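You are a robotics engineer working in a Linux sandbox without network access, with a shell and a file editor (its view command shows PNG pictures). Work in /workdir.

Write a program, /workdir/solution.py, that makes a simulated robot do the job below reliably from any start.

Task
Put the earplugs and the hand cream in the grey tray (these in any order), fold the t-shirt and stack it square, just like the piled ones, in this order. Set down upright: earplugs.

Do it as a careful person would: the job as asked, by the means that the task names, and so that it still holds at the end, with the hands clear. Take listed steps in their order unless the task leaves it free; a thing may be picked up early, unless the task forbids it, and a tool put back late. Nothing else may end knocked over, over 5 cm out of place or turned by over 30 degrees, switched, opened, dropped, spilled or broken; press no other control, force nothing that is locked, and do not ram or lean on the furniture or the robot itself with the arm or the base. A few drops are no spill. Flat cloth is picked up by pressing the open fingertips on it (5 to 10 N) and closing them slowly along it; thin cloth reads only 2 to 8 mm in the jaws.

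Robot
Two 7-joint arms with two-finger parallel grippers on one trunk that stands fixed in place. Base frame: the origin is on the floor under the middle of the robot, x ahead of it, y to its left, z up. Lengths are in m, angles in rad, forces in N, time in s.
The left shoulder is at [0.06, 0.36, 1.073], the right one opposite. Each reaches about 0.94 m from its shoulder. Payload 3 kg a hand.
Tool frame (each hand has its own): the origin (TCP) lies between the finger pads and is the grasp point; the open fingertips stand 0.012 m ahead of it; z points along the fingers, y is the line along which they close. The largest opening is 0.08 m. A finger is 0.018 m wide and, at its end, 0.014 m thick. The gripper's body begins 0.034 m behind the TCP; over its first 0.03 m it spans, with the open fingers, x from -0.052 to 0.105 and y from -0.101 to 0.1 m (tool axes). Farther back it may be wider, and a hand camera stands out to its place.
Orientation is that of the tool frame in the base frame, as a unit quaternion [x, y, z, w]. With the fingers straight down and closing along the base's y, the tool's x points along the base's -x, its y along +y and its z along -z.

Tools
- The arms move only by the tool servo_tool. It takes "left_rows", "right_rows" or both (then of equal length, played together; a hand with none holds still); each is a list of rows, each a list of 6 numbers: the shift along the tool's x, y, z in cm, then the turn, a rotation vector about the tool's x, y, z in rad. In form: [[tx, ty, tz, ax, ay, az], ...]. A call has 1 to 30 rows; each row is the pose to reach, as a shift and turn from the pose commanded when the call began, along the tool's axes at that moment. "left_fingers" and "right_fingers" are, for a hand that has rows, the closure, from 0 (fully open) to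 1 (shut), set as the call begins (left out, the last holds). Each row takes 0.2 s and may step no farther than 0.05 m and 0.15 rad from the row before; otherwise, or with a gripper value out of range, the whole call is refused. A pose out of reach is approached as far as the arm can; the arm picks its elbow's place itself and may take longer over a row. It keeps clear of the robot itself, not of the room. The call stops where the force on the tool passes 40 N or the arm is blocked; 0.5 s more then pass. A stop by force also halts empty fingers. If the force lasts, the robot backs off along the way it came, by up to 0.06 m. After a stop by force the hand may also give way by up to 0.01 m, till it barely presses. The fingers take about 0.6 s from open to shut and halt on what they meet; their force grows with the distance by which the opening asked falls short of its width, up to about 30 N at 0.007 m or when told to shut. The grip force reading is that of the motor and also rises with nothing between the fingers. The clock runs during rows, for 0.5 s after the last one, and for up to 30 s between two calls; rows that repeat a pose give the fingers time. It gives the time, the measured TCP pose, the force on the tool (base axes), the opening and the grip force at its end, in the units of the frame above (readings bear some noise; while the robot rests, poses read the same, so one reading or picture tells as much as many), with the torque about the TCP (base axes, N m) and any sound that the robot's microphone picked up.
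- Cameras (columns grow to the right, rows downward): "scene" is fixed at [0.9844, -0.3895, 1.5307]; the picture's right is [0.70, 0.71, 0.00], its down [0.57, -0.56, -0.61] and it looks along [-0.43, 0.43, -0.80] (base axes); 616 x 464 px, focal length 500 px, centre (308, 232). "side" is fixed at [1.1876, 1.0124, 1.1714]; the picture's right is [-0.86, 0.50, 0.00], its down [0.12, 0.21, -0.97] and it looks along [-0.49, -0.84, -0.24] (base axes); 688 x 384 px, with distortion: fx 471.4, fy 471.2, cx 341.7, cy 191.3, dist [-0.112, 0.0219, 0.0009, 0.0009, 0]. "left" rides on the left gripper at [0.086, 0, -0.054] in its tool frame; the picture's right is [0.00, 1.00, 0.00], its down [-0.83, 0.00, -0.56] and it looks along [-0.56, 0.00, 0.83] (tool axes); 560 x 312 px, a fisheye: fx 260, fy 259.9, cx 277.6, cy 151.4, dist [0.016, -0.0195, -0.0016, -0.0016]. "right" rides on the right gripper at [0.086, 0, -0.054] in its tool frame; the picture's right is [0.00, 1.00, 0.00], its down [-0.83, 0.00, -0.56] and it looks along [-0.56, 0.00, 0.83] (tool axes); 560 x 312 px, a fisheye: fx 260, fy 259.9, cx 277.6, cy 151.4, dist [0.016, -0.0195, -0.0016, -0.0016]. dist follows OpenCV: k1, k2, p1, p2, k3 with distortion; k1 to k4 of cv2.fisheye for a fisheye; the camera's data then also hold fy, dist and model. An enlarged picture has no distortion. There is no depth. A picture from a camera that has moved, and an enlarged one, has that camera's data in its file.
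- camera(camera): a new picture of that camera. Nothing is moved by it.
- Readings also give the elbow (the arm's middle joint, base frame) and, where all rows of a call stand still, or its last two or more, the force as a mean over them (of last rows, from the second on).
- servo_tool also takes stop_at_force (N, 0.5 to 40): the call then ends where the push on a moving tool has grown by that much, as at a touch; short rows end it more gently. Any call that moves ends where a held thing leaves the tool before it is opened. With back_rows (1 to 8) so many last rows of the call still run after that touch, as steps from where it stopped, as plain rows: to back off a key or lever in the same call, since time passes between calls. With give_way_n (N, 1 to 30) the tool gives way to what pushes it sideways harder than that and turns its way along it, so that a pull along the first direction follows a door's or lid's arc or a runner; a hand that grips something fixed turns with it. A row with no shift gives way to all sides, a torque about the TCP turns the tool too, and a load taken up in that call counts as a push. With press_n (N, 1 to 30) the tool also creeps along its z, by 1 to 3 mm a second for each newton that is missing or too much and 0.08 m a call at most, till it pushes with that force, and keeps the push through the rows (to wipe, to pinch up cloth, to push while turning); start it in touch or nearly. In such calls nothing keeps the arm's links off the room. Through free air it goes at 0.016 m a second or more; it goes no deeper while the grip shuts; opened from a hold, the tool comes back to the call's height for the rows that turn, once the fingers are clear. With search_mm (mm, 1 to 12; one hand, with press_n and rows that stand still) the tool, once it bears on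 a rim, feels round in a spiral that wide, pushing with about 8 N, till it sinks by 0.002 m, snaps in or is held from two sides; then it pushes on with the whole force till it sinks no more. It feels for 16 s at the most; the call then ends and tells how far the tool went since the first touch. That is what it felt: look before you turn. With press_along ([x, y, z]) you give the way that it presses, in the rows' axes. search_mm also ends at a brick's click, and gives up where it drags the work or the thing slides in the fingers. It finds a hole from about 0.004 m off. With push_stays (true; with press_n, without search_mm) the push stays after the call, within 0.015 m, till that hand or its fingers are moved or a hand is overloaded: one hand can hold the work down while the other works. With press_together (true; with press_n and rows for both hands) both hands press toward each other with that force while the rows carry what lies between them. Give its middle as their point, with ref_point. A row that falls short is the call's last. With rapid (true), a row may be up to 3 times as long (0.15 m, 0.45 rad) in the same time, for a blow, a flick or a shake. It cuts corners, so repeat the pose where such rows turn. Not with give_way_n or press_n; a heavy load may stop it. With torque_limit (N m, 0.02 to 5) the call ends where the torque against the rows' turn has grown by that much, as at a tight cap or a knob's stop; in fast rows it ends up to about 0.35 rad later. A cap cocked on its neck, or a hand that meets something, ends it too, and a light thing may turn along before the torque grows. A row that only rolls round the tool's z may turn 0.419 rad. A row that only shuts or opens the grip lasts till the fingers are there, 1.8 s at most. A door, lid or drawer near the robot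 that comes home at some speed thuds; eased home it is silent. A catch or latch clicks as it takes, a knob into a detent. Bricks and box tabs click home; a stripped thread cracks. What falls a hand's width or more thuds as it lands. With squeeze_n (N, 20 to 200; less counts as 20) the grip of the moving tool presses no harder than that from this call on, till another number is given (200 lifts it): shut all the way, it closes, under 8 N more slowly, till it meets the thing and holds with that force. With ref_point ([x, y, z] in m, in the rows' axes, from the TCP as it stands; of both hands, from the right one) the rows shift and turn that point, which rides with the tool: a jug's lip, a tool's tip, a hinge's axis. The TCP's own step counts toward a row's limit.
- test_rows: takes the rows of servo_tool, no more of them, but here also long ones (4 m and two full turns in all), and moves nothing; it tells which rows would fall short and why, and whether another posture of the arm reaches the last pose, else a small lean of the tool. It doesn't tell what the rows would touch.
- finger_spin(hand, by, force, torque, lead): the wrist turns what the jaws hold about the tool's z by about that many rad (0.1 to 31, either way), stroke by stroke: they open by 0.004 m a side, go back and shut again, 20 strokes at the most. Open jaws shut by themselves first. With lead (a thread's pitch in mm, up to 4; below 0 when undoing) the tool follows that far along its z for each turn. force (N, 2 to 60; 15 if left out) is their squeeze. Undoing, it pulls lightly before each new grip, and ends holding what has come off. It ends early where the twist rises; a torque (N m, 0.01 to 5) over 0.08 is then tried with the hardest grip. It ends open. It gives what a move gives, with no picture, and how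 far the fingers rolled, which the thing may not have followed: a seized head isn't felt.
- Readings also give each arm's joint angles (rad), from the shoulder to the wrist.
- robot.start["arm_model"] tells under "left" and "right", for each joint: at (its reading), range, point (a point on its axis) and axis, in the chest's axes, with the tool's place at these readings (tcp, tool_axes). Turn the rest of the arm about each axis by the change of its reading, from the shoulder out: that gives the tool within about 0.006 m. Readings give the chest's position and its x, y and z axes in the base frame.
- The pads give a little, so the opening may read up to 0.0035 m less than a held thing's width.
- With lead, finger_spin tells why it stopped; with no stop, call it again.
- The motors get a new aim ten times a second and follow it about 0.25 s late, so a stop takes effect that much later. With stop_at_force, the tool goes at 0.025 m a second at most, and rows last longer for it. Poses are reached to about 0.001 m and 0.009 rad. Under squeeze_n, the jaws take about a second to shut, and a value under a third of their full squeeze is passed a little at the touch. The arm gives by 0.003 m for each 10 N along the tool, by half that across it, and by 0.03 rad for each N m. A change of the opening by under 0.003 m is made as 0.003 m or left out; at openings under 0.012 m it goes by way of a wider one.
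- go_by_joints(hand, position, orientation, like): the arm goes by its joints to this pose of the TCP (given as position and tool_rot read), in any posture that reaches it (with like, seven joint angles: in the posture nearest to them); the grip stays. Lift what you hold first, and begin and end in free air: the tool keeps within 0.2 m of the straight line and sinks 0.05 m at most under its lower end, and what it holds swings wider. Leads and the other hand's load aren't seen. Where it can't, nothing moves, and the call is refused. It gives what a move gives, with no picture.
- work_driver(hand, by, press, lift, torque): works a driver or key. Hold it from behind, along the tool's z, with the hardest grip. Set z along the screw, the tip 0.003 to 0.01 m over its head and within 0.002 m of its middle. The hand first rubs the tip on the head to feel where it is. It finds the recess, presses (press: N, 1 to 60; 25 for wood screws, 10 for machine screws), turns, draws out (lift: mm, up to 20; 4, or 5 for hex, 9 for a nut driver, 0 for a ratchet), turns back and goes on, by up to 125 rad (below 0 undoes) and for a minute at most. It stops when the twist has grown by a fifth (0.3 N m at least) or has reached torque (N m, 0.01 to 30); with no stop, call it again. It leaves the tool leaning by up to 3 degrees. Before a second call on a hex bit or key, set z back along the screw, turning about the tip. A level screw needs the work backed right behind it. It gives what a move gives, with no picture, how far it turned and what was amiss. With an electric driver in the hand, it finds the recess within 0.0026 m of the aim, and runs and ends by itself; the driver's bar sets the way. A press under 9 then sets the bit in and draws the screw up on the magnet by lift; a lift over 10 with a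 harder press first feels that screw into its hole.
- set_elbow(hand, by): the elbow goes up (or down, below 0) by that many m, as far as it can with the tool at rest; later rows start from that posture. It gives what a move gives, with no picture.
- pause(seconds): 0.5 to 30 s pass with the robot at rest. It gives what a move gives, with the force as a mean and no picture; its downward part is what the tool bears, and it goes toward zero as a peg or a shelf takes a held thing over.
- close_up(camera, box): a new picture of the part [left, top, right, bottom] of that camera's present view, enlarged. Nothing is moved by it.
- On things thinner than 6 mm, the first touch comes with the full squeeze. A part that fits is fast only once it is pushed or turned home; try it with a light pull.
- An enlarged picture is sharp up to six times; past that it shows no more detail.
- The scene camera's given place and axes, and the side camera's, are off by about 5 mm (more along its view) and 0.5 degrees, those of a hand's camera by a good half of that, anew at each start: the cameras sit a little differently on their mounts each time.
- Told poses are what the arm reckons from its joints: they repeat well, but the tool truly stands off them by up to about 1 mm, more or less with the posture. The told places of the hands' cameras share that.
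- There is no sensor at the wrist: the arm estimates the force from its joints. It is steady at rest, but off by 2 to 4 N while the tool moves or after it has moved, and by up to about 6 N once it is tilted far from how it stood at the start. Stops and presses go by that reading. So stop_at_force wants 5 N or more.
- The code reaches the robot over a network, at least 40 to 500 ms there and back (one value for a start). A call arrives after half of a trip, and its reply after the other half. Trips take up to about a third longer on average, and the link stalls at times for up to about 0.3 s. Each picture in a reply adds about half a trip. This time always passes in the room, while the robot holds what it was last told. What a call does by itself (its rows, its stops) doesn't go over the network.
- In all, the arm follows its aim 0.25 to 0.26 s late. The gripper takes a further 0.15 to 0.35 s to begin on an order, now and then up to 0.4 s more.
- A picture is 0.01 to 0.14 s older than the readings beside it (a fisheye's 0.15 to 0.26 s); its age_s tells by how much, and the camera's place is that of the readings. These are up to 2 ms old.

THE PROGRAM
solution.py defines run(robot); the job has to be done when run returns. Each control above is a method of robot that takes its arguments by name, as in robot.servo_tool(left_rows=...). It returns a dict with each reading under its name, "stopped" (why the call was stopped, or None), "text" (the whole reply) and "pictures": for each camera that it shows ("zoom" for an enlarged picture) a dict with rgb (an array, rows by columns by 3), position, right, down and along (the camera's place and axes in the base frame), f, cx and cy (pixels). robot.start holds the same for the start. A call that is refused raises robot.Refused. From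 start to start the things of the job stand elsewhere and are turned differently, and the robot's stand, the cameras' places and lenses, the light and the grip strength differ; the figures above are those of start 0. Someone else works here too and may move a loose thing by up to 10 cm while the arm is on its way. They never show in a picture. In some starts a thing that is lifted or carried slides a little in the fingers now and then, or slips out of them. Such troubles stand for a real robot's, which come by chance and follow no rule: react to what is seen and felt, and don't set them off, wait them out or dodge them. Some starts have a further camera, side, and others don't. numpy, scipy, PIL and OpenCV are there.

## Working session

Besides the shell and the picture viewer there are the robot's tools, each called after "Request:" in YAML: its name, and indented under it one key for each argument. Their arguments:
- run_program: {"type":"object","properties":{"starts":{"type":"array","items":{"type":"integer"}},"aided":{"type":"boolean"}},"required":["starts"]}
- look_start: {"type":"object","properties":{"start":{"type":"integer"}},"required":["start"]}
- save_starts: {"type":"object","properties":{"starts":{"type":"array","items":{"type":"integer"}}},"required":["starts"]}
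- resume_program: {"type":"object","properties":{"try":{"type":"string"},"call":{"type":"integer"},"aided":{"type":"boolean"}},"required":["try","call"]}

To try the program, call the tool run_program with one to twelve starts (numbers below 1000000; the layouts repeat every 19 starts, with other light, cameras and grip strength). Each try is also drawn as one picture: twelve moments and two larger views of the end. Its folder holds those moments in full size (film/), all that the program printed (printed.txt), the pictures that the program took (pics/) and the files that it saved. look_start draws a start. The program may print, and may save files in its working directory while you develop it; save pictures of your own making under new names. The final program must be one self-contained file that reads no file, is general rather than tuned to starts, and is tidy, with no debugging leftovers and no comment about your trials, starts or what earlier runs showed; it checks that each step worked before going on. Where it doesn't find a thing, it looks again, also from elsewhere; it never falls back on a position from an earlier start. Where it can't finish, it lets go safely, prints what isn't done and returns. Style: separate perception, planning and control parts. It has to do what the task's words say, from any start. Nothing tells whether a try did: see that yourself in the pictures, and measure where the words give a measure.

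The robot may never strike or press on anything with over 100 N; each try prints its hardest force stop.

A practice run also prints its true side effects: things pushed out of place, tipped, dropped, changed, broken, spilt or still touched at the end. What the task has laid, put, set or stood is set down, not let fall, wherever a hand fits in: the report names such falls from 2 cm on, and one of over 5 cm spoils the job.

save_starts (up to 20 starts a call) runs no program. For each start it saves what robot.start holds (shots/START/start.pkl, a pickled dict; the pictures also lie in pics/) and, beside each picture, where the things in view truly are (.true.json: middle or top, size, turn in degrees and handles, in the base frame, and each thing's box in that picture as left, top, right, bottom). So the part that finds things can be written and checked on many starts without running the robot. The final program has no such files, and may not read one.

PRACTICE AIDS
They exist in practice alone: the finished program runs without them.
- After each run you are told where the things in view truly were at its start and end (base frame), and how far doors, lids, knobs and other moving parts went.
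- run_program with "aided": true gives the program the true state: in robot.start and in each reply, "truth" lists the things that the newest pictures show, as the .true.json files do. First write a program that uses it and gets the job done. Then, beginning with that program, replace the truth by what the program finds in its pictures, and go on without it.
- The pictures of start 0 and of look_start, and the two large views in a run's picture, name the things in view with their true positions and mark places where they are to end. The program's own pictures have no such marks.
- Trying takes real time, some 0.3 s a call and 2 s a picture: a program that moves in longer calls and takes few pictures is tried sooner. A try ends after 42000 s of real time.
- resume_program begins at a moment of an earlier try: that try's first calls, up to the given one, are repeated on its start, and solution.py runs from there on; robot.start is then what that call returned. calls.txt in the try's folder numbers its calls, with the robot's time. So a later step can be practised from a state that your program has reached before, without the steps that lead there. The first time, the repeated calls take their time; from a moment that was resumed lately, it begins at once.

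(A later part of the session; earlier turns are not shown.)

View /workdir/v/m.png

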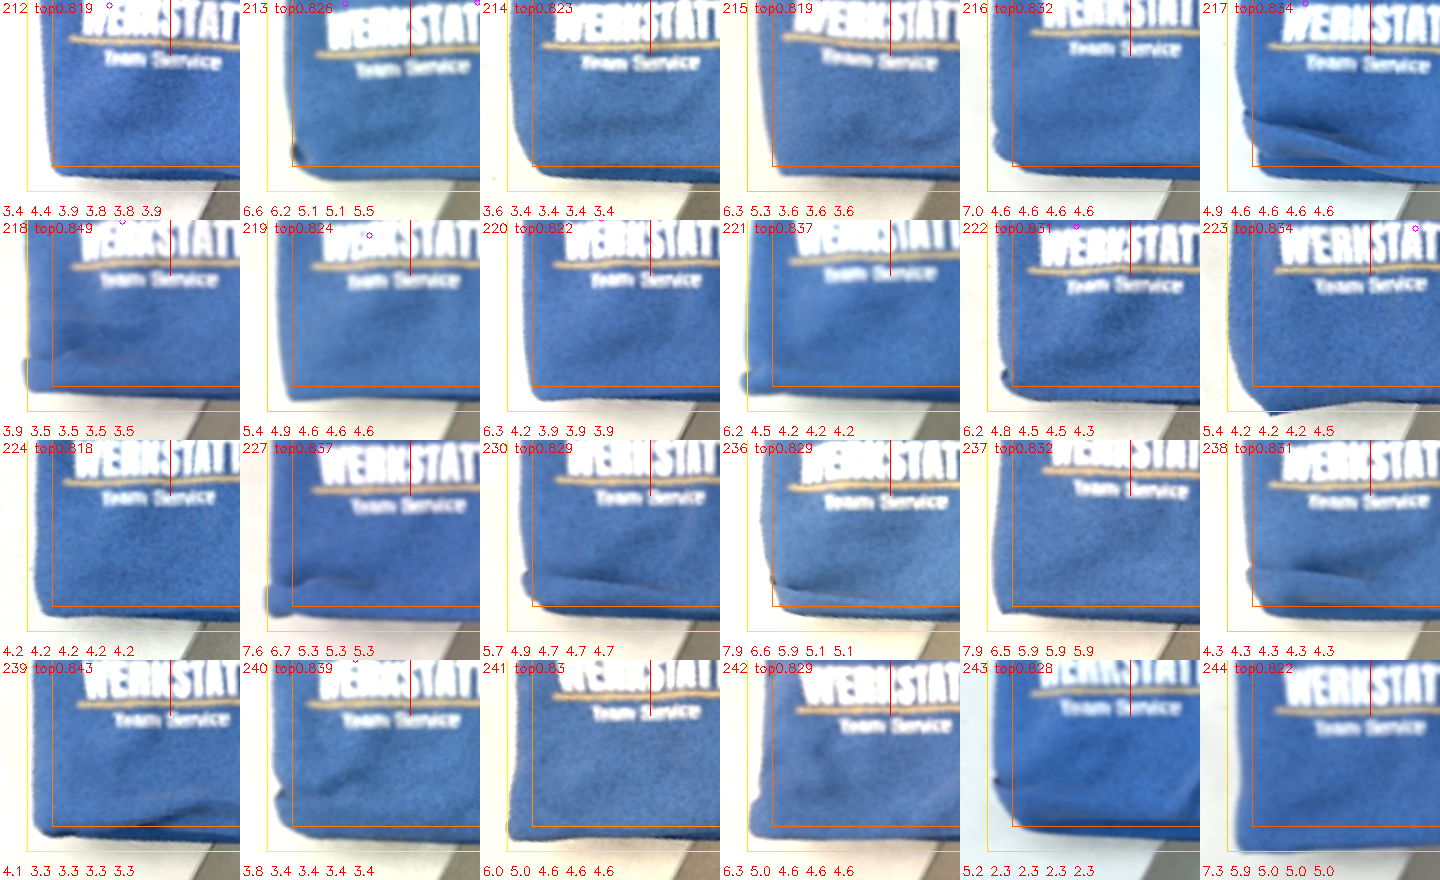

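View /workdir/v/o.png

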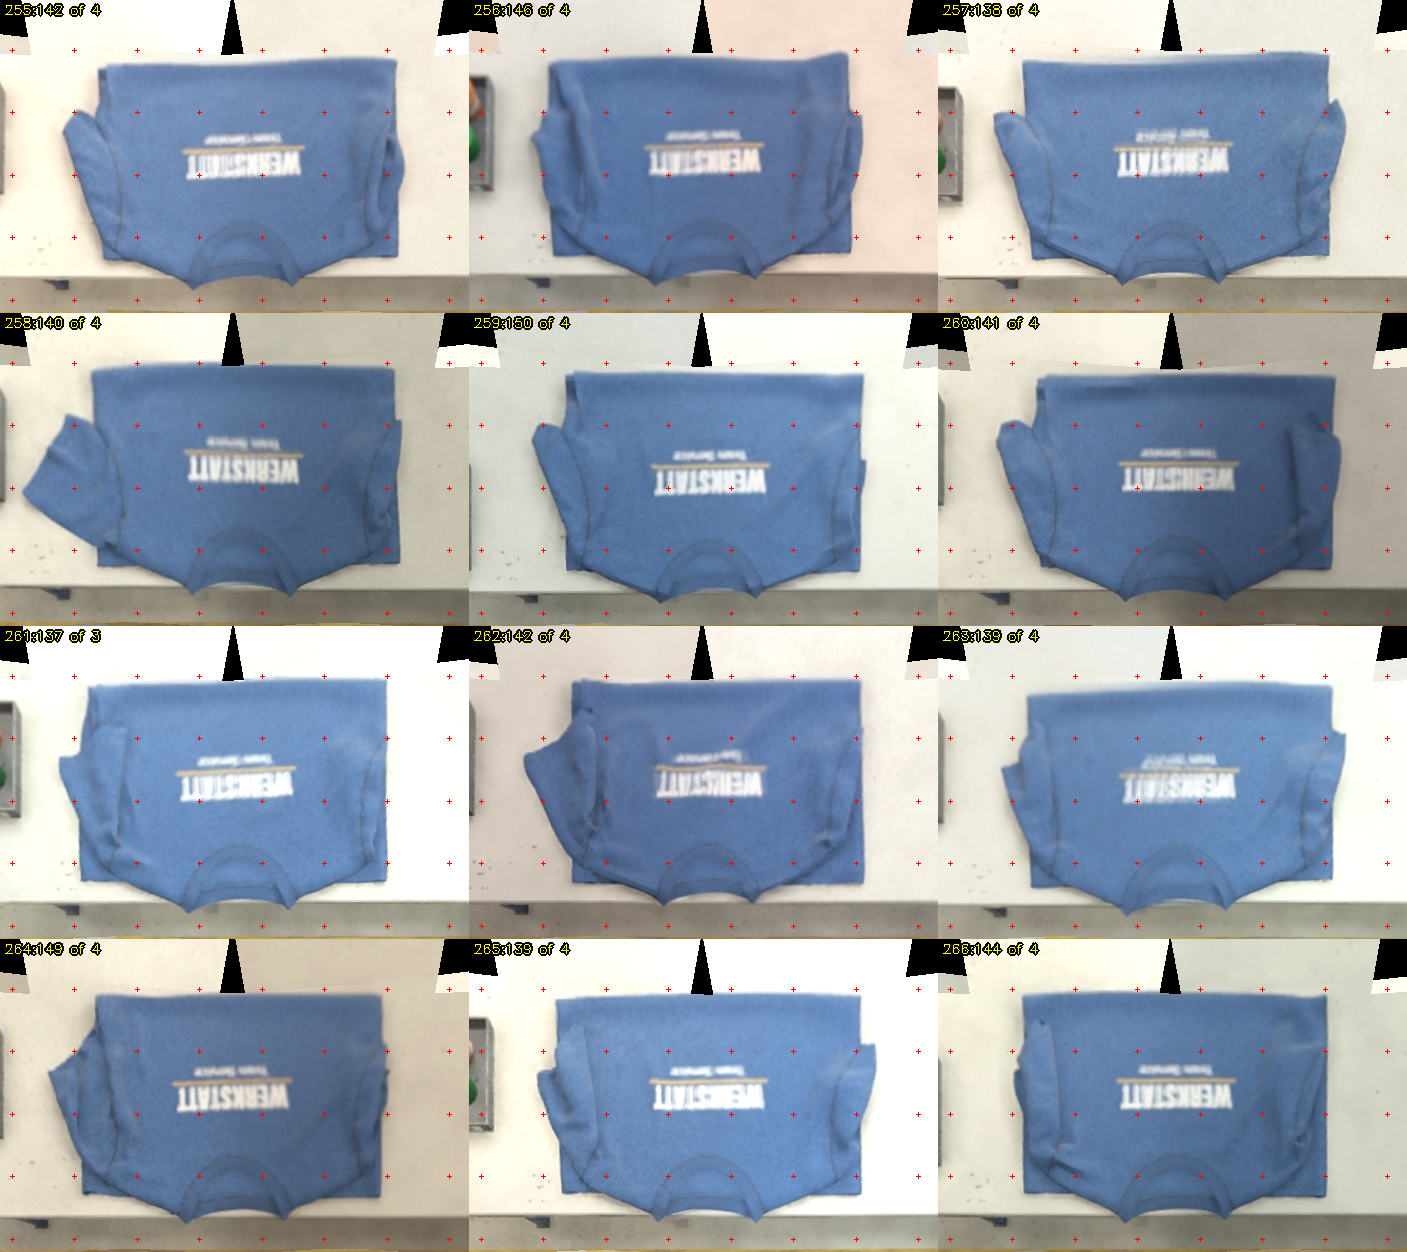

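```bash
cd /workdir; ls; cat build.sh; cat dev/r_sm2.py; cat dev/sm2.py; wc -l src/*.py; cmp solution.py solution_v12.py && echo same
```

```text
__pycache__
build.sh
dev
pics
runs
shots
solution.py
solution_v12.py
src
src_v1
src_v10
src_v11
src_v12
src_v2
src_v3
src_v4
src_v5
src_v6
src_v7
src_v8
src_v9
start0
v
#!/bin/bash
# build.sh [dev-file]
cd /workdir
if [ -z "$1" ]; then
  cat src/[a-e]_*.py | python3 -c "
import sys,re
s=sys.stdin.read()
s=s.replace('def note(*values):\n    print(*values)\n\n\n','')
print(re.sub(r'(?m)^ +note\(.*\n','',s),end='')" > solution.py
else cat src/[a-e]_*.py dev/wrap.py dev/$1.py > solution.py; fi
python3 -m py_compile solution.py && wc -l solution.py
def zoom(job, cam, point, half):
    d = job.cams.get(cam) or job.robot.camera(camera=cam)['pictures'][cam]
    job.cams[cam] = d
    q = (np.array(point) - d['position']) @ np.array([d['right'], d['down'], d['along']]).T
    H, W = d['rgb'].shape[:2]
    u, v, r = d['cx'] + d['f'] * q[0] / q[2], d['cy'] + d['f'] * q[1] / q[2], d['f'] * half / q[2]
    r = min(r, W / 2 - 1, H / 1.5 - 1)
    u, v = np.clip(u, r, W - r), np.clip(v, 0.75 * r, H - 0.75 * r)
    job.robot.close_up(camera=cam, box=[int(u - r), int(v - 0.75 * r), int(u + r), int(v + 0.75 * r)])


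def setup(robot):
    job = Job(Spy(robot)); job.cams = {}
    rep = job.robot.camera(camera='scene'); job.cams['scene'] = rep['pictures']['scene']
    T = rep['truth'] + job.robot.camera(camera='right')['truth']
    t = max((t for t in T if 'folded' in t['name']), key=lambda t: t['centre'][2])
    place = Place(np.array(t['centre'][:2]), t['yaw'] + 88.5)
    job.bench = Bench(0.7404, 0.54, 0.54); job.pile_height = 0.058
    job.pile = Box(Place(spot(place, -0.017, -0.004), place.angle), 0.33, 0.269)
    keep(job, 'x')
    return job

def look(job):
    place, z = job.pile.place, job.bench.z + job.pile_height
    job.lies_square(); zoom(job, 'scene', (*spot(place, -0.08, 0.06), z), 0.17)

def stroke(job, from_end, from_side, way):
    place, length, width = job.pile
    held = Place(spot(place, from_end - length / 2, width / 2 - from_side), place.angle + way)
    job.arms.smooth("right", held, job.bench.z + job.pile_height)

def dev(robot):
    job = setup(robot); look(job)
    for s in ((0.16, 0.04, 175), (0.115, 0.05, 165), (0.075, 0.06, 148)):
        stroke(job, *s); look(job)
#!/usr/bin/env python3
# sm2.py run:start,... : top view (lower half) over zoom, one column per look
import sys,os,glob,cv2,numpy as np
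rows=[]
for rs in sys.argv[1].split(','):
    r,s=rs.split(':'); zs=sorted(glob.glob(f'runs/{r}_start{s}/pics/*zoom*.png')); n=len(zs)
    os.system(f'R=0.0011 C={n} G=0.8 python3 dev/pv.py {r} {s} lies_square,0.80 {",".join(map(str,range(n)))}')
    a=cv2.imread('v/o.png'); w=a.shape[1]//n
    rows.append(np.vstack([a[int(os.environ.get('T',190)):],np.hstack([cv2.resize(cv2.imread(f),(w,w*3//4),interpolation=cv2.INTER_AREA) for f in zs])]))
w=max(r.shape[1] for r in rows)
cv2.imwrite('v/o.png',np.vstack([np.pad(r,((0,0),(0,w-r.shape[1]),(0,0))) for r in rows]))
   93 src/a_base.py
  422 src/b_see.py
  221 src/c_plan.py
  142 src/d_ctl.py
  528 src/e_job.py
 1406 total
same
```

```bash
cd /workdir; cat src/e_job.py
```

```text
# ------------------------------------------------------------------------------------- the job

HOLDS_CLOTH, HOLDS_TWO_LAYERS, HOLDS_FOUR_LAYERS = 0.0015, 0.003, 0.0058
CUFF_HALF_SPAN, SHOULDER_HALF_SPAN = 0.338, 0.18
LOWER_HALF, HEM_MARGIN = 0.31, 0.038
FOLDING_Y = 0.045
GATHERED_BY_REPEAT = 0.013
# Where to look from in turn: shifts along x and y, and the share of the first height.
SEARCH_VIEWS = ((0, 0, 1), (0.05, -0.1, 1), (-0.03, 0.1, 1), (-0.04, 0, 0.6), (-0.04, -0.15, 0.6), (0.06, 0, 0.6))


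class Job:
    """The steps of the job; each looks before it acts and checks what came of it."""

    def __init__(self, robot):
        self.robot, self.arms = robot, Arms(robot)
        self.bench = Bench(ROUGH_BENCH_HEIGHT, None, None)
        self.mount_shift = {hand: np.zeros(3) for hand in HANDS}
        self.pile = self.pile_home = self.tray = self.tray_home = None
        self.pile_height = ROUGH_PILE_HEIGHT

    def let_go(self):
        """Put down what the hands hold and take them clear."""
        arms, z = self.arms, self.bench.z
        hanging = {hand: arms.pose(hand) for hand in HANDS
                   if HOLDS_CLOTH <= arms.opening(hand) < 0.012 and arms.pose(hand).point[2] > z + 0.15}
        with suppress(Trouble):
            arms.stay(HANDS, openings={hand: 0.04 for hand in HANDS if arms.opening(hand) < HOLDS_CLOTH})
            if 0.02 < arms.opening("left") < 0.06 and arms.reading["left_grip_force"] > 5:
                arms.lower("left", z + 0.022)
            elif hanging:
                middle = np.mean([held.point for held in hanging.values()], 0)
                y = np.clip(middle[1], -0.05, 0.1)
                way = np.array([(0.15, 0, 0.6), (0.25, 0, 0.4), (0.2, 0, 0.13)]) + (self.bench.front, y, z)
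                arms.move(*({hand: shifted(held, point - middle) for hand, held in hanging.items()} for point in way))
        with suppress(Trouble):
            arms.stay(HANDS, openings={hand: arms.opening(hand) + 0.025 for hand in HANDS})
            arms.move({hand: raised(arms.pose(hand), max(0, z + 0.16 - arms.pose(hand).point[2])) for hand in HANDS})

    @contextmanager
    def attempt(self, name):
        """Let go after a failure, so that the caller can look again and repeat the step."""
        try:
            yield
        except Trouble as trouble:
            print(f"An attempt to {name} failed: {trouble}.")
            self.let_go()

    def insist(self, name, step):
        for _ in range(2):
            with self.attempt(name):
                return step()
        raise Trouble(f"it was not possible to {name}")

    # Looking

    def picture(self, hand):
        data = self.robot.camera(camera=hand)["pictures"][hand]
        return Picture(data, self.arms.opening(hand), self.bench.z, self.mount_shift[hand])

    def look_from(self, height, **spots):
        """Take the named hands, open, above these spots and get a picture from each."""
        self.arms.move({hand: reaching(hand, np.asarray(xy), self.bench.z + height, 0) for hand, xy in spots.items()},
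                       openings={hand: FULL_OPENING for hand in spots})
        for hand in spots:
            self.arms.unwind(hand)
        return [self.picture(hand) for hand in spots]

    def search(self, name, hand, around, find, height=0.42):
        """Look for a thing from above a spot and, if it does not show, from elsewhere."""
        for *shift, scale in SEARCH_VIEWS:
            found = find(*self.look_from(max(0.2, height * scale), **{hand: np.add(around, shift)}))
            if found:
                return found
        raise Trouble(f"the {name} was not found")

    def see_pile(self, expected):
        around = np.clip(expected.centre[0] - 0.14, 0.5, 0.64), max(expected.centre[1], -0.68)
        self.pile = self.search("pile", "right", around, lambda picture: follow_pile(
            picture, self.bench, self.pile._replace(place=expected), self.pile_height))
        return self.pile.place

    def see_shirt(self, name, y, find):
        """Look for a feature of the shirt with both hands and, if it does not show, from elsewhere."""
        for x, apart, height in ((0.56, 0.17, 0.36), (0.62, 0.2, 0.42), (0.53, 0.15, 0.3)):
            pictures = self.look_from(height, left=(x, y + apart), right=(x, y - apart))
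            outlines = cloth_outlines(pictures, self.bench, 0.004, pile=self.pile)
            found = outlines and find(outlines[0], pictures)
            if found:
                return found, outlines[0]
        raise Trouble(f"the shirt's {name} was not found")

    def survey(self):
        """Calibrate the hand cameras and measure the table and the pile."""
        for x, height in ((0.6, 0.40), (0.56, 0.43), (0.62, 0.36)):
            pictures = self.look_from(height, left=(x, 0.25), right=(x, -0.55))
            shifts = [find_mount_shift(picture, self.arms.pose(hand)) for hand, picture in zip(HANDS, pictures)]
            if all(shift is not None for shift in shifts):
                break
        self.mount_shift.update({hand: shift for hand, shift in zip(HANDS, shifts) if shift is not None})
        self.bench = self.search("table", "left", (0.53, 0.25), lambda picture: find_bench([picture], self.bench.z))
        bare = find_bare_spot([self.picture("left")], self.bench)
        self.arms.move({"left": pose(bare, self.bench.z + 0.1)}, openings={"left": 0.02})
        self.arms.move({"left": pose(bare, self.bench.z + 0.025)}, stop_at_force=8)
        self.arms.move({"left": raised(self.arms.pose("left"), -0.03)}, step=0.0015, stop_at_force=6)
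        self.arms.touch_down(["left"], 9)
        self.bench = self.bench._replace(z=self.arms.pose("left").point[2] - FINGERTIP)
        self.arms.rise(["left"], 0.12)
        self.pile = self.search("pile", "right", (0.62, -0.58), lambda picture: find_pile(picture, self.bench), 0.46)
        self.pile_home = self.pile.place

    # Jars and tray

    def see_jars(self):
        """Look for the tray and the jars. Tells how the jars lie and where there is cloth."""
        jars, trays, cloth = dict.fromkeys(JARS), [], []

        def find(picture):
            jars.update({jar: find_jar(picture, self.bench, jar) for jar in JARS if not jars[jar]})
            trays.extend(filter(None, [find_tray(picture, self.bench)]))
            cloth.extend(cloth_outlines([picture], self.bench, 0.01))
            return trays and all(jars.values())

        y = max(self.bench.left - 0.33, self.tray.centre[1] - 0.05 if self.tray else 0)
        self.search("tray or a jar", "left", (0.62, y), find, 0.36)
        self.tray = trays[0]
        for jar in self.waiting(jars):
            if jar.plain:  # Only a look from right above tells whether it lies flat or on its rim.
                self.arms.move({"left": reaching("left", jars[jar].centre - [0, 0.025], self.bench.z + 0.25, -90)})
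                jars[jar] = find_jar(self.picture("left"), self.bench, jar) or jars[jar]
        return jars, cloth

    def waiting(self, jars):
        """The jars that do not yet stand in the tray."""
        return [jar for jar, lie in jars.items() if lie.tip or not in_tray(jar, lie.centre, self.tray)]

    def fill_tray(self):
        """Handle one jar at a time, looking anew each time, until both stand in the tray."""
        for _ in range(12):
            jars, cloth = self.see_jars()
            if not self.waiting(jars):
                return
            jar = self.waiting(jars)[0]
            with self.attempt(f"move the {jar.name}"):
                if jars[jar].tip:
                    self.stand_up(jar, jars[jar])
                else:
                    self.put_in_tray(jar, jars, cloth)
        raise Trouble("the jars did not get into the tray")

    def pick(self, jar, lie, grasp, by_ends=False):
        """Take a jar, checking on the way that it is still there. Tells where it was taken."""
        arms = self.arms
        width, opening = (jar.height, jar.height + 0.02) if by_ends else (2 * jar.radius, FULL_OPENING)
        for gap, leeway in ((0.12, 0.025), (0.055, 0.012)):
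            arms.move({"left": raised(grasp, gap)}, openings={"left": opening})
            seen = find_jar(self.picture("left"), self.bench, jar, lie)
            if not seen or distance(seen.centre, lie.centre) > leeway:
                raise Trouble("it is no longer where it was")
            grasp, lie = shifted(grasp, np.append(seen.centre - lie.centre, 0)), seen
        arms.move({"left": raised(grasp, 0.035)})
        if not arms.lower("left", grasp.point[2]):
            raise Trouble("the fingers met something")
        arms.set_fingers(["left"], 0, squeeze_n=25)
        if abs(arms.opening("left") - width) > 0.009:
            raise Trouble("the grasp missed")
        return grasp

    def put_in_tray(self, jar, jars, cloth):
        """Carry a standing jar over the tray's wall and set it down; if that fails, take it back."""
        arms, other = self.arms, next(other for other in JARS if other != jar)
        slot = plan_slot(jar, self.tray, other, jars[other].centre)
        walls = evenly(np.repeat(rectangle(self.tray, TRAY_LENGTH, TRAY_WIDTH), 5, 0))
        obstacles = np.vstack([jars[other].centre + other.radius * unit(np.arange(0, 360, 30)), walls, *cloth])
        plan = plan_jar_move(jars[jar].centre, slot, self.bench.z + jar.grip, obstacles)
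        if plan is None:
            raise Trouble("it is out of reach")
        grasp, goal = self.pick(jar, jars[jar], plan[0]), plan[1]
        for start, end in ((grasp, goal), (goal, grasp)):
            arms.move(*plan_carry(start, end, other, jars[other].centre), step=0.025)
            if arms.lower("left", end.point[2], slack=0.016):
                break
        arms.release(["left"], arms.opening("left") + 0.012, (0, 0, 0.1))

    def stand_up(self, jar, lie):
        """Take a fallen jar one step toward standing: to a bare corner, or through a quarter turn there."""
        arms, z = self.arms, self.bench.z + jar.radius
        corner = np.array([self.bench.front + 0.1, self.bench.left - 0.1])
        if lie.tip == 180:
            grasp = self.pick(jar, lie, reaching("left", lie.centre, self.bench.z + jar.grip, -90))
            goal = pose(corner, z + 0.014, 180, 60, 0)
        elif distance(lie.centre, corner) > 0.06 or abs(lie.angle) > 25:
            yaw = wrap(lie.angle + 135, 180) - 45
            grasp = self.pick(jar, lie, reaching("left", lie.centre, z + 0.016, yaw), by_ends=True)
            goal = pose(corner, z + 0.012, yaw - lie.angle)
        else:
            grasp = self.pick(jar, lie, pose(spot(lie, jar.height / 2 - 0.013, 0), z, lie.angle + 180))
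            height = unit(jar.tilt) @ (jar.radius, jar.height - 0.013) - 0.005
            goal = pose(corner, self.bench.z + height, 180, jar.tilt, 0)
        lift = 0.042 if distance(lie.centre, corner) > 0.06 else 0.025
        arms.move({"left": raised(grasp, lift)}, {"left": raised(goal, lift)}, step=0.03)
        arms.lower("left", goal.point[2])
        arms.release(["left"], arms.opening("left") + 0.02, -0.06 * goal.axes[:, 2])
        arms.rise(["left"], 0.1)

    def slide_tray(self, goal):
        """Slide the tray by one of its walls, so slowly that the jars in it stay as they stand."""
        arms = self.arms
        for _ in range(6):
            jars, _ = self.see_jars()
            if distance(self.tray.centre, goal.centre) < 0.02 and abs(self.tray.angle - goal.angle) < 10:
                return
            point = plan_tray_hold(self.tray, jars)
            hold, target = (pose(spot(tray, *point), self.bench.z + 0.021, tray.angle) for tray in (self.tray, goal))
            with self.attempt("slide the tray"):
                arms.approach({"left": hold}, (0.1, 0.04), 0.028)
                if arms.lower("left", hold.point[2]):
                    arms.set_fingers(["left"], 0, squeeze_n=20)
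                    arms.move({"left": raised(target, arms.pose("left").point[2] - target.point[2])}, step=0.002)
                    self.tray = goal
                arms.release(["left"], 0.025, (0, 0, 0.1))
        raise Trouble("the tray could not be slid")

    def clear_tray_away(self):
        self.tray_home = self.tray
        aside = np.array([np.clip(self.tray.centre[0], 0.66, 0.76), min(self.bench.left - 0.06, 0.47)])
        self.slide_tray(Place(aside, 0))
        self.fill_tray()

    def return_tray(self):
        self.slide_tray(self.tray_home)
        self.fill_tray()

    # Pile

    def fetch_pile(self, left_limit):
        """Slide the pile to where both hands reach it, keeping it to the right of a limit."""
        goal = Place(np.array([self.bench.front + 0.095, -0.43]), -68)
        place = self.see_pile(self.pile.place)
        for _ in range(6):
            turn = wrap(goal.angle - place.angle)
            if distance(place.centre, goal.centre) < 0.015 and abs(turn) < 7:
                return
            aim = goal._replace(angle=place.angle + turn * (abs(turn) > 5))
            with self.attempt("slide the pile"):
                way = plan_drag(self.pile, aim, self.bench, left_limit)
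                z = self.bench.z + self.pile_height + FINGERTIP
                self.pile_height += self.arms.drag(*({"right": pose(finger.centre, z, finger.angle)} for finger in way))
                place = aim
            place = self.see_pile(place)
        raise Trouble("the pile could not be slid")

    def return_pile(self):
        """Push the pile home by its rim, since pressing on it would shift the shirt that it carries."""
        home, bare = self.pile_home, self.pile
        if misplacement(self.see_pile(bare.place), bare.place) < 0.05:
            self.pile = bare
        for _ in range(5):
            miss = misplacement(self.pile.place, home)
            plans = [plan_push(self.pile, home, way) for way in (0, -90)]
            fingers, end = min(plans, key=lambda plan: misplacement(plan[1], home))
            note("push", self.pile.place, fingers[0], fingers[-1], end, "home", home)
            if miss < 0.02 or misplacement(end, home) > miss - 0.008:
                break
            with self.attempt("push the pile"):
                self.arms.push("right", fingers, self.bench.z)
            self.see_pile(end)
        if misplacement(self.pile.place, home) > 0.045:
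            raise Trouble("the pile could not be put back")

    # Shirt

    def check_hold(self, hands=HANDS, least=HOLDS_CLOTH):
        for hand in hands:
            if self.arms.opening(hand) < least:
                raise Trouble(f"the {hand} hand does not hold the cloth")

    def pinch(self, targets, deeper, least=HOLDS_CLOTH, opening=0.04, wider=0, **options):
        """Pinch the cloth. A hand with too few layers tries again, deeper or wider; tells how often."""
        if any(target.point[0] < self.bench.front + 0.01 for target in targets.values()):
            raise Trouble("the cloth hangs over the table's edge")
        for repeats, enough in enumerate((least, least, least, 0.7 * least, HOLDS_CLOTH)):
< truncated lines 283-287 >
...        return repeats
            opening = min(opening + wider, 0.07)
            self.arms.release(list(targets), opening, (0, 0, 0.04))
        raise Trouble("the cloth could not be pinched")

    def lane(self):
        """The middle of the free stretch of table between the pile and the tray."""
        pile_edge = rectangle(*self.pile)[:, 1].max()
        return np.clip((pile_edge + self.tray.centre[1] - TRAY_WIDTH / 2) / 2, -0.01, 0.03)

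    def see_cuffs(self):
        def find_roughly(picture):
            outlines = cloth_outlines([picture], self.bench, 0.006, pile=self.pile)
            return outlines and find_cuffs(outlines[0])

        def find_closely(picture):
            outlines = cloth_outlines([picture], self.bench, 0.006, Grid.around(middle, 0.2, 0.001), self.pile)
            return outlines and find_cuffs(outlines[0])

        rough = self.search("shirt's cuffs", "right", (0.56, self.pile.place.centre[1] + 0.42), find_roughly, 0.3)
        middle = (rough[0].point + rough[1].point) / 2
        return self.search("shirt's cuffs", "right", middle - [0.04, 0], find_closely, 0.2)

    def spread(self):
        """Lift the shirt by its cuffs and lay it down with its hem toward the robot."""
        arms, z, front, y = self.arms, self.bench.z, self.bench.front, self.lane()
        left, right = self.see_cuffs()
        way = min(left, right, key=lambda corner: corner.point[0]).inward
        at_left, at_right = spot(Place(left.point, way), 0.039, 0.014), spot(Place(right.point, way), 0.012, 0.012)
        arms.move({"left": pose(at_left + [-0.07, 0.33], z + 0.21, way - 47, 12)}, openings={"left": 0.04})
        self.pinch({"right": pose(at_right, z, way - 27)}, {"right": 0.01 * unit(way + 45)}, thickness=0.008)
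        arms.move({"right": pose(at_right + [0.008, -0.052], z + 0.11, way - 27, 30, 80)})
        self.pinch({"left": pose(at_left, z, way - 47, 12)}, {"left": 0.01 * unit(way)})
        wide = CUFF_HALF_SPAN
        arms.move({"left": pose((0.62, at_left[1] + 0.13), z + 0.26, -35, 30),
                   "right": pose((0.66, at_right[1] - 0.07), z + 0.26, 10, 30)},
                  {"left": pose((0.62, y + 0.18), z + 0.51, -25, 45),
                   "right": pose((0.62, y - wide), z + 0.51, 0, 45)},
                  {"left": pose((0.56, y + wide), z + 0.66, -15, 55),
                   "right": pose((0.56, y - wide), z + 0.66, -5, 55)})
        self.check_hold()
        path = ((3, front - 0.05, 0.59, wide, 45), (5, front - 0.05, 0.36, wide, 30), (8, 0.84, 0.24, wide, 30),
                (3, 0.89, 0.33, wide, 40), (6, 0.87, 0.07, 0.30, 22))
        arms.move(*(Swing(rows, "even", abreast(straight_ahead(y), x, z + height, half_span, tilt, (None, None)))
                    for rows, x, height, half_span, tilt in path))
        self.check_hold()
        arms.release(HANDS, 0.06)

    def take_edge(self, place, points, force=7):
        """Pinch both layers at two points of an edge that faces the robot. Tells the half span that keeps it taut."""
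        targets = {hand: pose(point, self.bench.z, place.angle + yaw)
                   for hand, point, yaw in zip(HANDS, points, (-90, 90))}
        deeper = dict.fromkeys(HANDS, 0.002 * unit(place.angle))
        self.pinch(targets, deeper, HOLDS_TWO_LAYERS, wider=0.004, force=force, lift=0.02)
        return distance(*(self.arms.pose(hand).point for hand in HANDS)) / 2 + 0.003

    def swing(self, line, half_span, *path):
        """Carry the cloth between both hands through (rows, pace, distance along the line, height, tilt)."""
        self.arms.move(*(Swing(rows, pace, abreast(line, along, self.bench.z + height, half_span, tilt))
                         for rows, pace, along, height, tilt in path))
        self.check_hold()

    def turn_over(self):
        """Lift the shirt by its hem and lay it down, other side up, with its collar toward the robot."""
        line, clear = straight_ahead(self.lane()), self.bench.front - 0.06
        (hem, length), _ = self.see_shirt("hem", self.lane(), lambda outline, _: find_hem(outline))
        note("hem edge", hem, length)
        half_span = self.take_edge(hem, spot(hem, 0.03, np.array([1, -1]) * (length / 2 - 0.015)))
        self.swing(line, half_span, (7, "start", 0.62, 0.36, 10), (7, "stop", 0.58, 0.72, 40))
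        self.swing(line, half_span, (3, "soft", clear, 0.68, 35), (6, "soft", clear, 0.31, 10),
                   (10, "soft", 0.86, 0.45, 40), (2, "even", 0.86, 0.45, 40), (10, "soft", 0.86, 0.06, 15))
        self.arms.release(HANDS, 0.05)

    def fold_in_half(self):
        """Lift the shirt by its shoulders, lay its lower half down and the upper half back over it."""
        hem_goal = self.bench.front + 0.045
        collar, outline = self.see_shirt("collar", self.lane(), lambda outline, _: find_collar(outline))
        note("collar", collar)
        sides = np.array([1, -1]) * SHOULDER_HALF_SPAN
        inset = 0.034 + np.nanmedian([extent(outline, collar, side)[0] for side in sides])
        half_span = self.take_edge(collar, spot(collar, inset, sides), force=9)
        drag_height = 0.394 - 1.25 * (inset - 0.085)
        for leeway in (0.02, 0.02, 0.025, 0.03, 0.05):
            hem = self.lay_lower_half(half_span, drag_height)
            note("hem", hem.centre[0] if hem else 0.5, hem, "inset", inset, "height", drag_height)
            if hem and hem.centre[0] < hem_goal + leeway:
                fold = hem._replace(centre=hem.centre + [LOWER_HALF, 0])
                self.lay_shoulders(half_span, fold, inset)
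                return self.hang_out(fold)
            drag_height += max((hem_goal - hem.centre[0]) / 3, -0.02) if hem else 0.008
        raise Trouble("the hem could not be laid")

    def lay_lower_half(self, half_span, drag_height):
        """Draw the hanging shirt over the table's edge and begin to fold it back. Tells how the hem lies."""
        line, clear = straight_ahead(FOLDING_Y), self.bench.front - 0.06
        self.swing(line, half_span, (7, "start", 0.62, 0.36, 10), (7, "stop", 0.58, 0.70, 40))
        self.swing(line, half_span, (3, "soft", clear, 0.66, 35), (6, "soft", clear, 0.22, 10),
                   (8, "soft", 0.87, 0.20, 30), (5, "soft", 0.87, drag_height, 40))
        self.swing(line, half_span, (3, "start", 0.89, 0.31, 35), (2, "stop", 0.925, 0.27, 35),
                   (7, "soft", 0.76, 0.17, 0))
        return find_laid_hem([self.picture(hand) for hand in HANDS], self.bench, FOLDING_Y)

    def lay_shoulders(self, half_span, fold, inset):
        """Bring the shoulders down briskly, so that the collar swings out ahead of them, and let go.

        The fold mirrors a slant of the lower half, so the hands turn by nearly twice that slant.
        """
        line, end = fold._replace(angle=1.6 * fold.angle), inset - LOWER_HALF - 0.018
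        self.swing(line, half_span, (2, "soft", end + 0.085, 0.16, 0))
        self.swing(line, half_span, (2, "even", end - 0.005, 0.10, 0), (1, "even", end, 0.03, 0),
                   (2, "even", end, 0.024, 0))
        self.arms.release(HANDS, 0.04)

    def hang_out(self, fold):
        """Slide the halved shirt partly over the table's edge and back, so that its wrinkles fall out."""
        stops = [Place(np.array([self.bench.front + hem + LOWER_HALF, FOLDING_Y]), 0) for hem in (-0.125, HEM_MARGIN)]
        self.arms.drag(*({hand: fingertips_at(pose(spot(place, -0.07, across), self.bench.z, 0, 14), 0.001)
                          for hand, across in zip(HANDS, (0.15, -0.17))} for place in (fold, *stops)),
                       opening=0.04, step=0.0135)

    def see_half(self):
        """The halved shirt's middle line, from its print away from its collar, and its outline."""
        logo, outline = self.see_shirt("print", FOLDING_Y, lambda outline, pictures: find_print(
            pictures, outline, self.bench.z + 0.01))
        collar = find_collar(outline)
        in_line_with_print = collar and abs(local(logo, collar.centre)[1]) < 0.025
        middle = logo._replace(angle=heading(logo.centre - collar.centre)) if in_line_with_print else logo
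        note("half", collar, logo, middle.angle, [extent(outline, middle, across) for across in (0.135, -0.135)])
        length = np.ptp(extent(outline, middle, self.pile.width / 2))
        if abs(middle.angle) > 12 or not abs(length - self.pile.length) < 0.05:
            raise Trouble("the shirt does not lie folded in half")
        return middle, outline

    def take_crease(self, middle, outline):
        """Pinch the halved shirt at both ends of its left crease, one hand at a time as the arms come close.

        Tells the two points and how much more cloth each hand has gathered by repeating its pinch.
        """
        arms, z, crease = self.arms, self.bench.z, self.pile.width / 2
        hem = self.bench.front + HEM_MARGIN - spot(middle, 0, crease)[0]
        far = spot(middle, extent(outline, middle, crease)[1] - 0.025, crease + 0.008)
        nears = spot(middle, hem + np.array([0.048, 0.04, 0.032, 0.024]), crease + 0.002)
        lean = next((tilt for tilt in range(12, 40, 2)
                     if stretch("left", pose(far, z + 0.016, -180, tilt, 0)) < FULL_STRETCH), 40)
        arms.move(Swing(8, "start", {"left": pose((0.68, 0.25), z + 0.26, -100, 5, -20),
                                     "right": pose((0.55, -0.15), z + 0.3, 0, 5)}),
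                  Swing(7, "stop", {"left": pose(far, z + 0.1, -180, lean, 0),
                                    "right": pose(nears[0] - [0.03, 0.24], z + 0.14, 0, 20)}))
        left_repeats = self.pinch({"left": pose(far, z, -180, lean, 0)}, {"left": -0.005 * unit(middle.angle)},
                                  least=0.0036, opening=0.05, thickness=0.008, force=9)
        arms.move({"left": pose(far - [0.005, 0], z + 0.052, -180, 34, -62)})
        for near in nears:
            if arms.gets_to("right", pose(near - [0.02, 0.07], z + 0.08, 0, 20), pose(near, z + 0.075, 0, 20)):
                break
        right_repeats = self.pinch({"right": pose(near, z, 0, 20)}, {"right": (0, 0)},
                                   least=HOLDS_FOUR_LAYERS, opening=0.05, wider=0.01, thickness=0.008, force=9)
        return near, far, GATHERED_BY_REPEAT * np.array([left_repeats, right_repeats])

    def fold_onto_pile(self, middle, outline):
        """Lift the halved shirt along its left crease and lay it on the pile with both sides under."""
        arms, z, pile = self.arms, self.bench.z, self.pile
        near, far, gathered = self.take_crease(middle, outline)
        half_span = distance(near, far) / 2 + 0.003
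        arms.move(Swing(5, "soft", {"left": pose(far - [0, 0.02], z + 0.12, -180, 34, -55),
                                    "right": pose(near - [0.003, 0.02], z + 0.12, 0, 28, 25)}),
                  Swing(8, "start", in_line(np.array([0.70, 0.06]), 30, z + 0.36, half_span, 20)),
                  Swing(9, "stop", in_line(np.array([0.62, -0.12]), 85, z + 0.64, half_span, 35)))
        self.check_hold()
        alongs = 0.025 - pile.length / 2 + np.array([0, 2 * half_span])

        def over_pile(tilt, insets, heights):
            """Each hand so far in from the pile's right edge and so high above its top."""
            points = spot(pile.place, alongs, np.subtract(insets, pile.width / 2))
            return {hand: reaching(hand, point, z + self.pile_height + height, pile.place.angle + yaw, tilt, 0.70)
                    for hand, point, height, yaw in zip(HANDS, points, heights, (0, 180))}

        # The doubled lower end, in the left hand, needs more cloth for its creases than the shoulders do.
        above = over_pile(30, (0.02, 0.025), (0.56, 0.55) - gathered)
        arms.move(Swing(9, "soft", above), Swing(4, "even", above))
        arms.move(Swing(12, "soft", over_pile(20, (0.288, 0.283), (0.28, 0.254) - gathered)))
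        arms.move(Swing(12, "soft", over_pile(0, (0.015, 0.038) + gathered, (0.04, 0.04))))
        self.check_hold()
        arms.release(HANDS, 0.04, np.append(-0.02 * unit(pile.place.angle + 30), 0.08))
        self.pile_height += 0.022
        clear = {"left": pose((0.5, 0.2), z + 0.36), "right": pose((0.52, pile.place.centre[1]), z + 0.41)}
        arms.move(Swing(9, "soft", clear), openings=dict.fromkeys(HANDS, FULL_OPENING))

    def smooth_corner(self):
        """Stroke out the bulge that forms where the two folds cross, at the pile's lower left corner."""
        place, length, width = self.pile
        for from_end, from_side, way in ((0.115, 0.05, 165), (0.075, 0.06, 148)):
            held = Place(spot(place, from_end - length / 2, width / 2 - from_side), place.angle + way)
            self.arms.smooth("right", held, self.bench.z + self.pile_height)

    def lies_square(self):
        """Whether the shirt keeps to the pile's edges and shows its print straight and in the middle."""
        place, length, width = self.pile

        def find(picture):
            outlines = cloth_outlines([picture], self.bench, self.pile_height, Grid.around(place.centre, 0.3, 0.002))
            logo = outlines and find_print([picture], outlines[0], self.bench.z + self.pile_height + 0.01)
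            return logo and (logo, outlines[0])

        around = np.clip(place.centre[0] - 0.1, 0.5, 0.66), max(place.centre[1], -0.68)
        logo, outline = self.search("stacked shirt", "right", around, find)
        along, across = local(place, outline)
        overhang = max(abs(along).max() - length / 2, abs(across).max() - width / 2)
        note("square", overhang, local(place, logo.centre), wrap(logo.angle - place.angle, 180))
        off_middle, skew = abs(local(place, logo.centre)[1]), abs(wrap(logo.angle - place.angle, 180))
        return overhang < 0.035 and off_middle < 0.025 and skew < 10

    def stack_shirt(self):
        self.clear_tray_away()
        self.insist("spread the shirt", self.spread)
        self.insist("turn the shirt over", self.turn_over)
        self.insist("fold the shirt in half", self.fold_in_half)
        middle, outline = self.see_half()
        self.fetch_pile(outline[:, 1].min())
        self.fold_onto_pile(middle, outline)
        self.smooth_corner()
        if not self.lies_square():
            print("Not done: the t-shirt is on the pile, but it does not lie square.")


def note(*values):
    print(*values)


def run(robot):
    job = Job(robot)
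    steps = [("find the table and the pile", job.survey),
             ("put the earplugs and the hand cream in the tray", job.fill_tray),
             ("fold the t-shirt and stack it", job.stack_shirt),
             ("put the tray back", job.return_tray),
             ("put the pile back", job.return_pile)]
    for index, (_, step) in enumerate(steps):
        try:
            step()
        except Trouble as trouble:
            job.let_go()
            print(f"Stopped, since {trouble}. Not done: " + "; ".join(name for name, _ in steps[index:]) + ".")
            return
```

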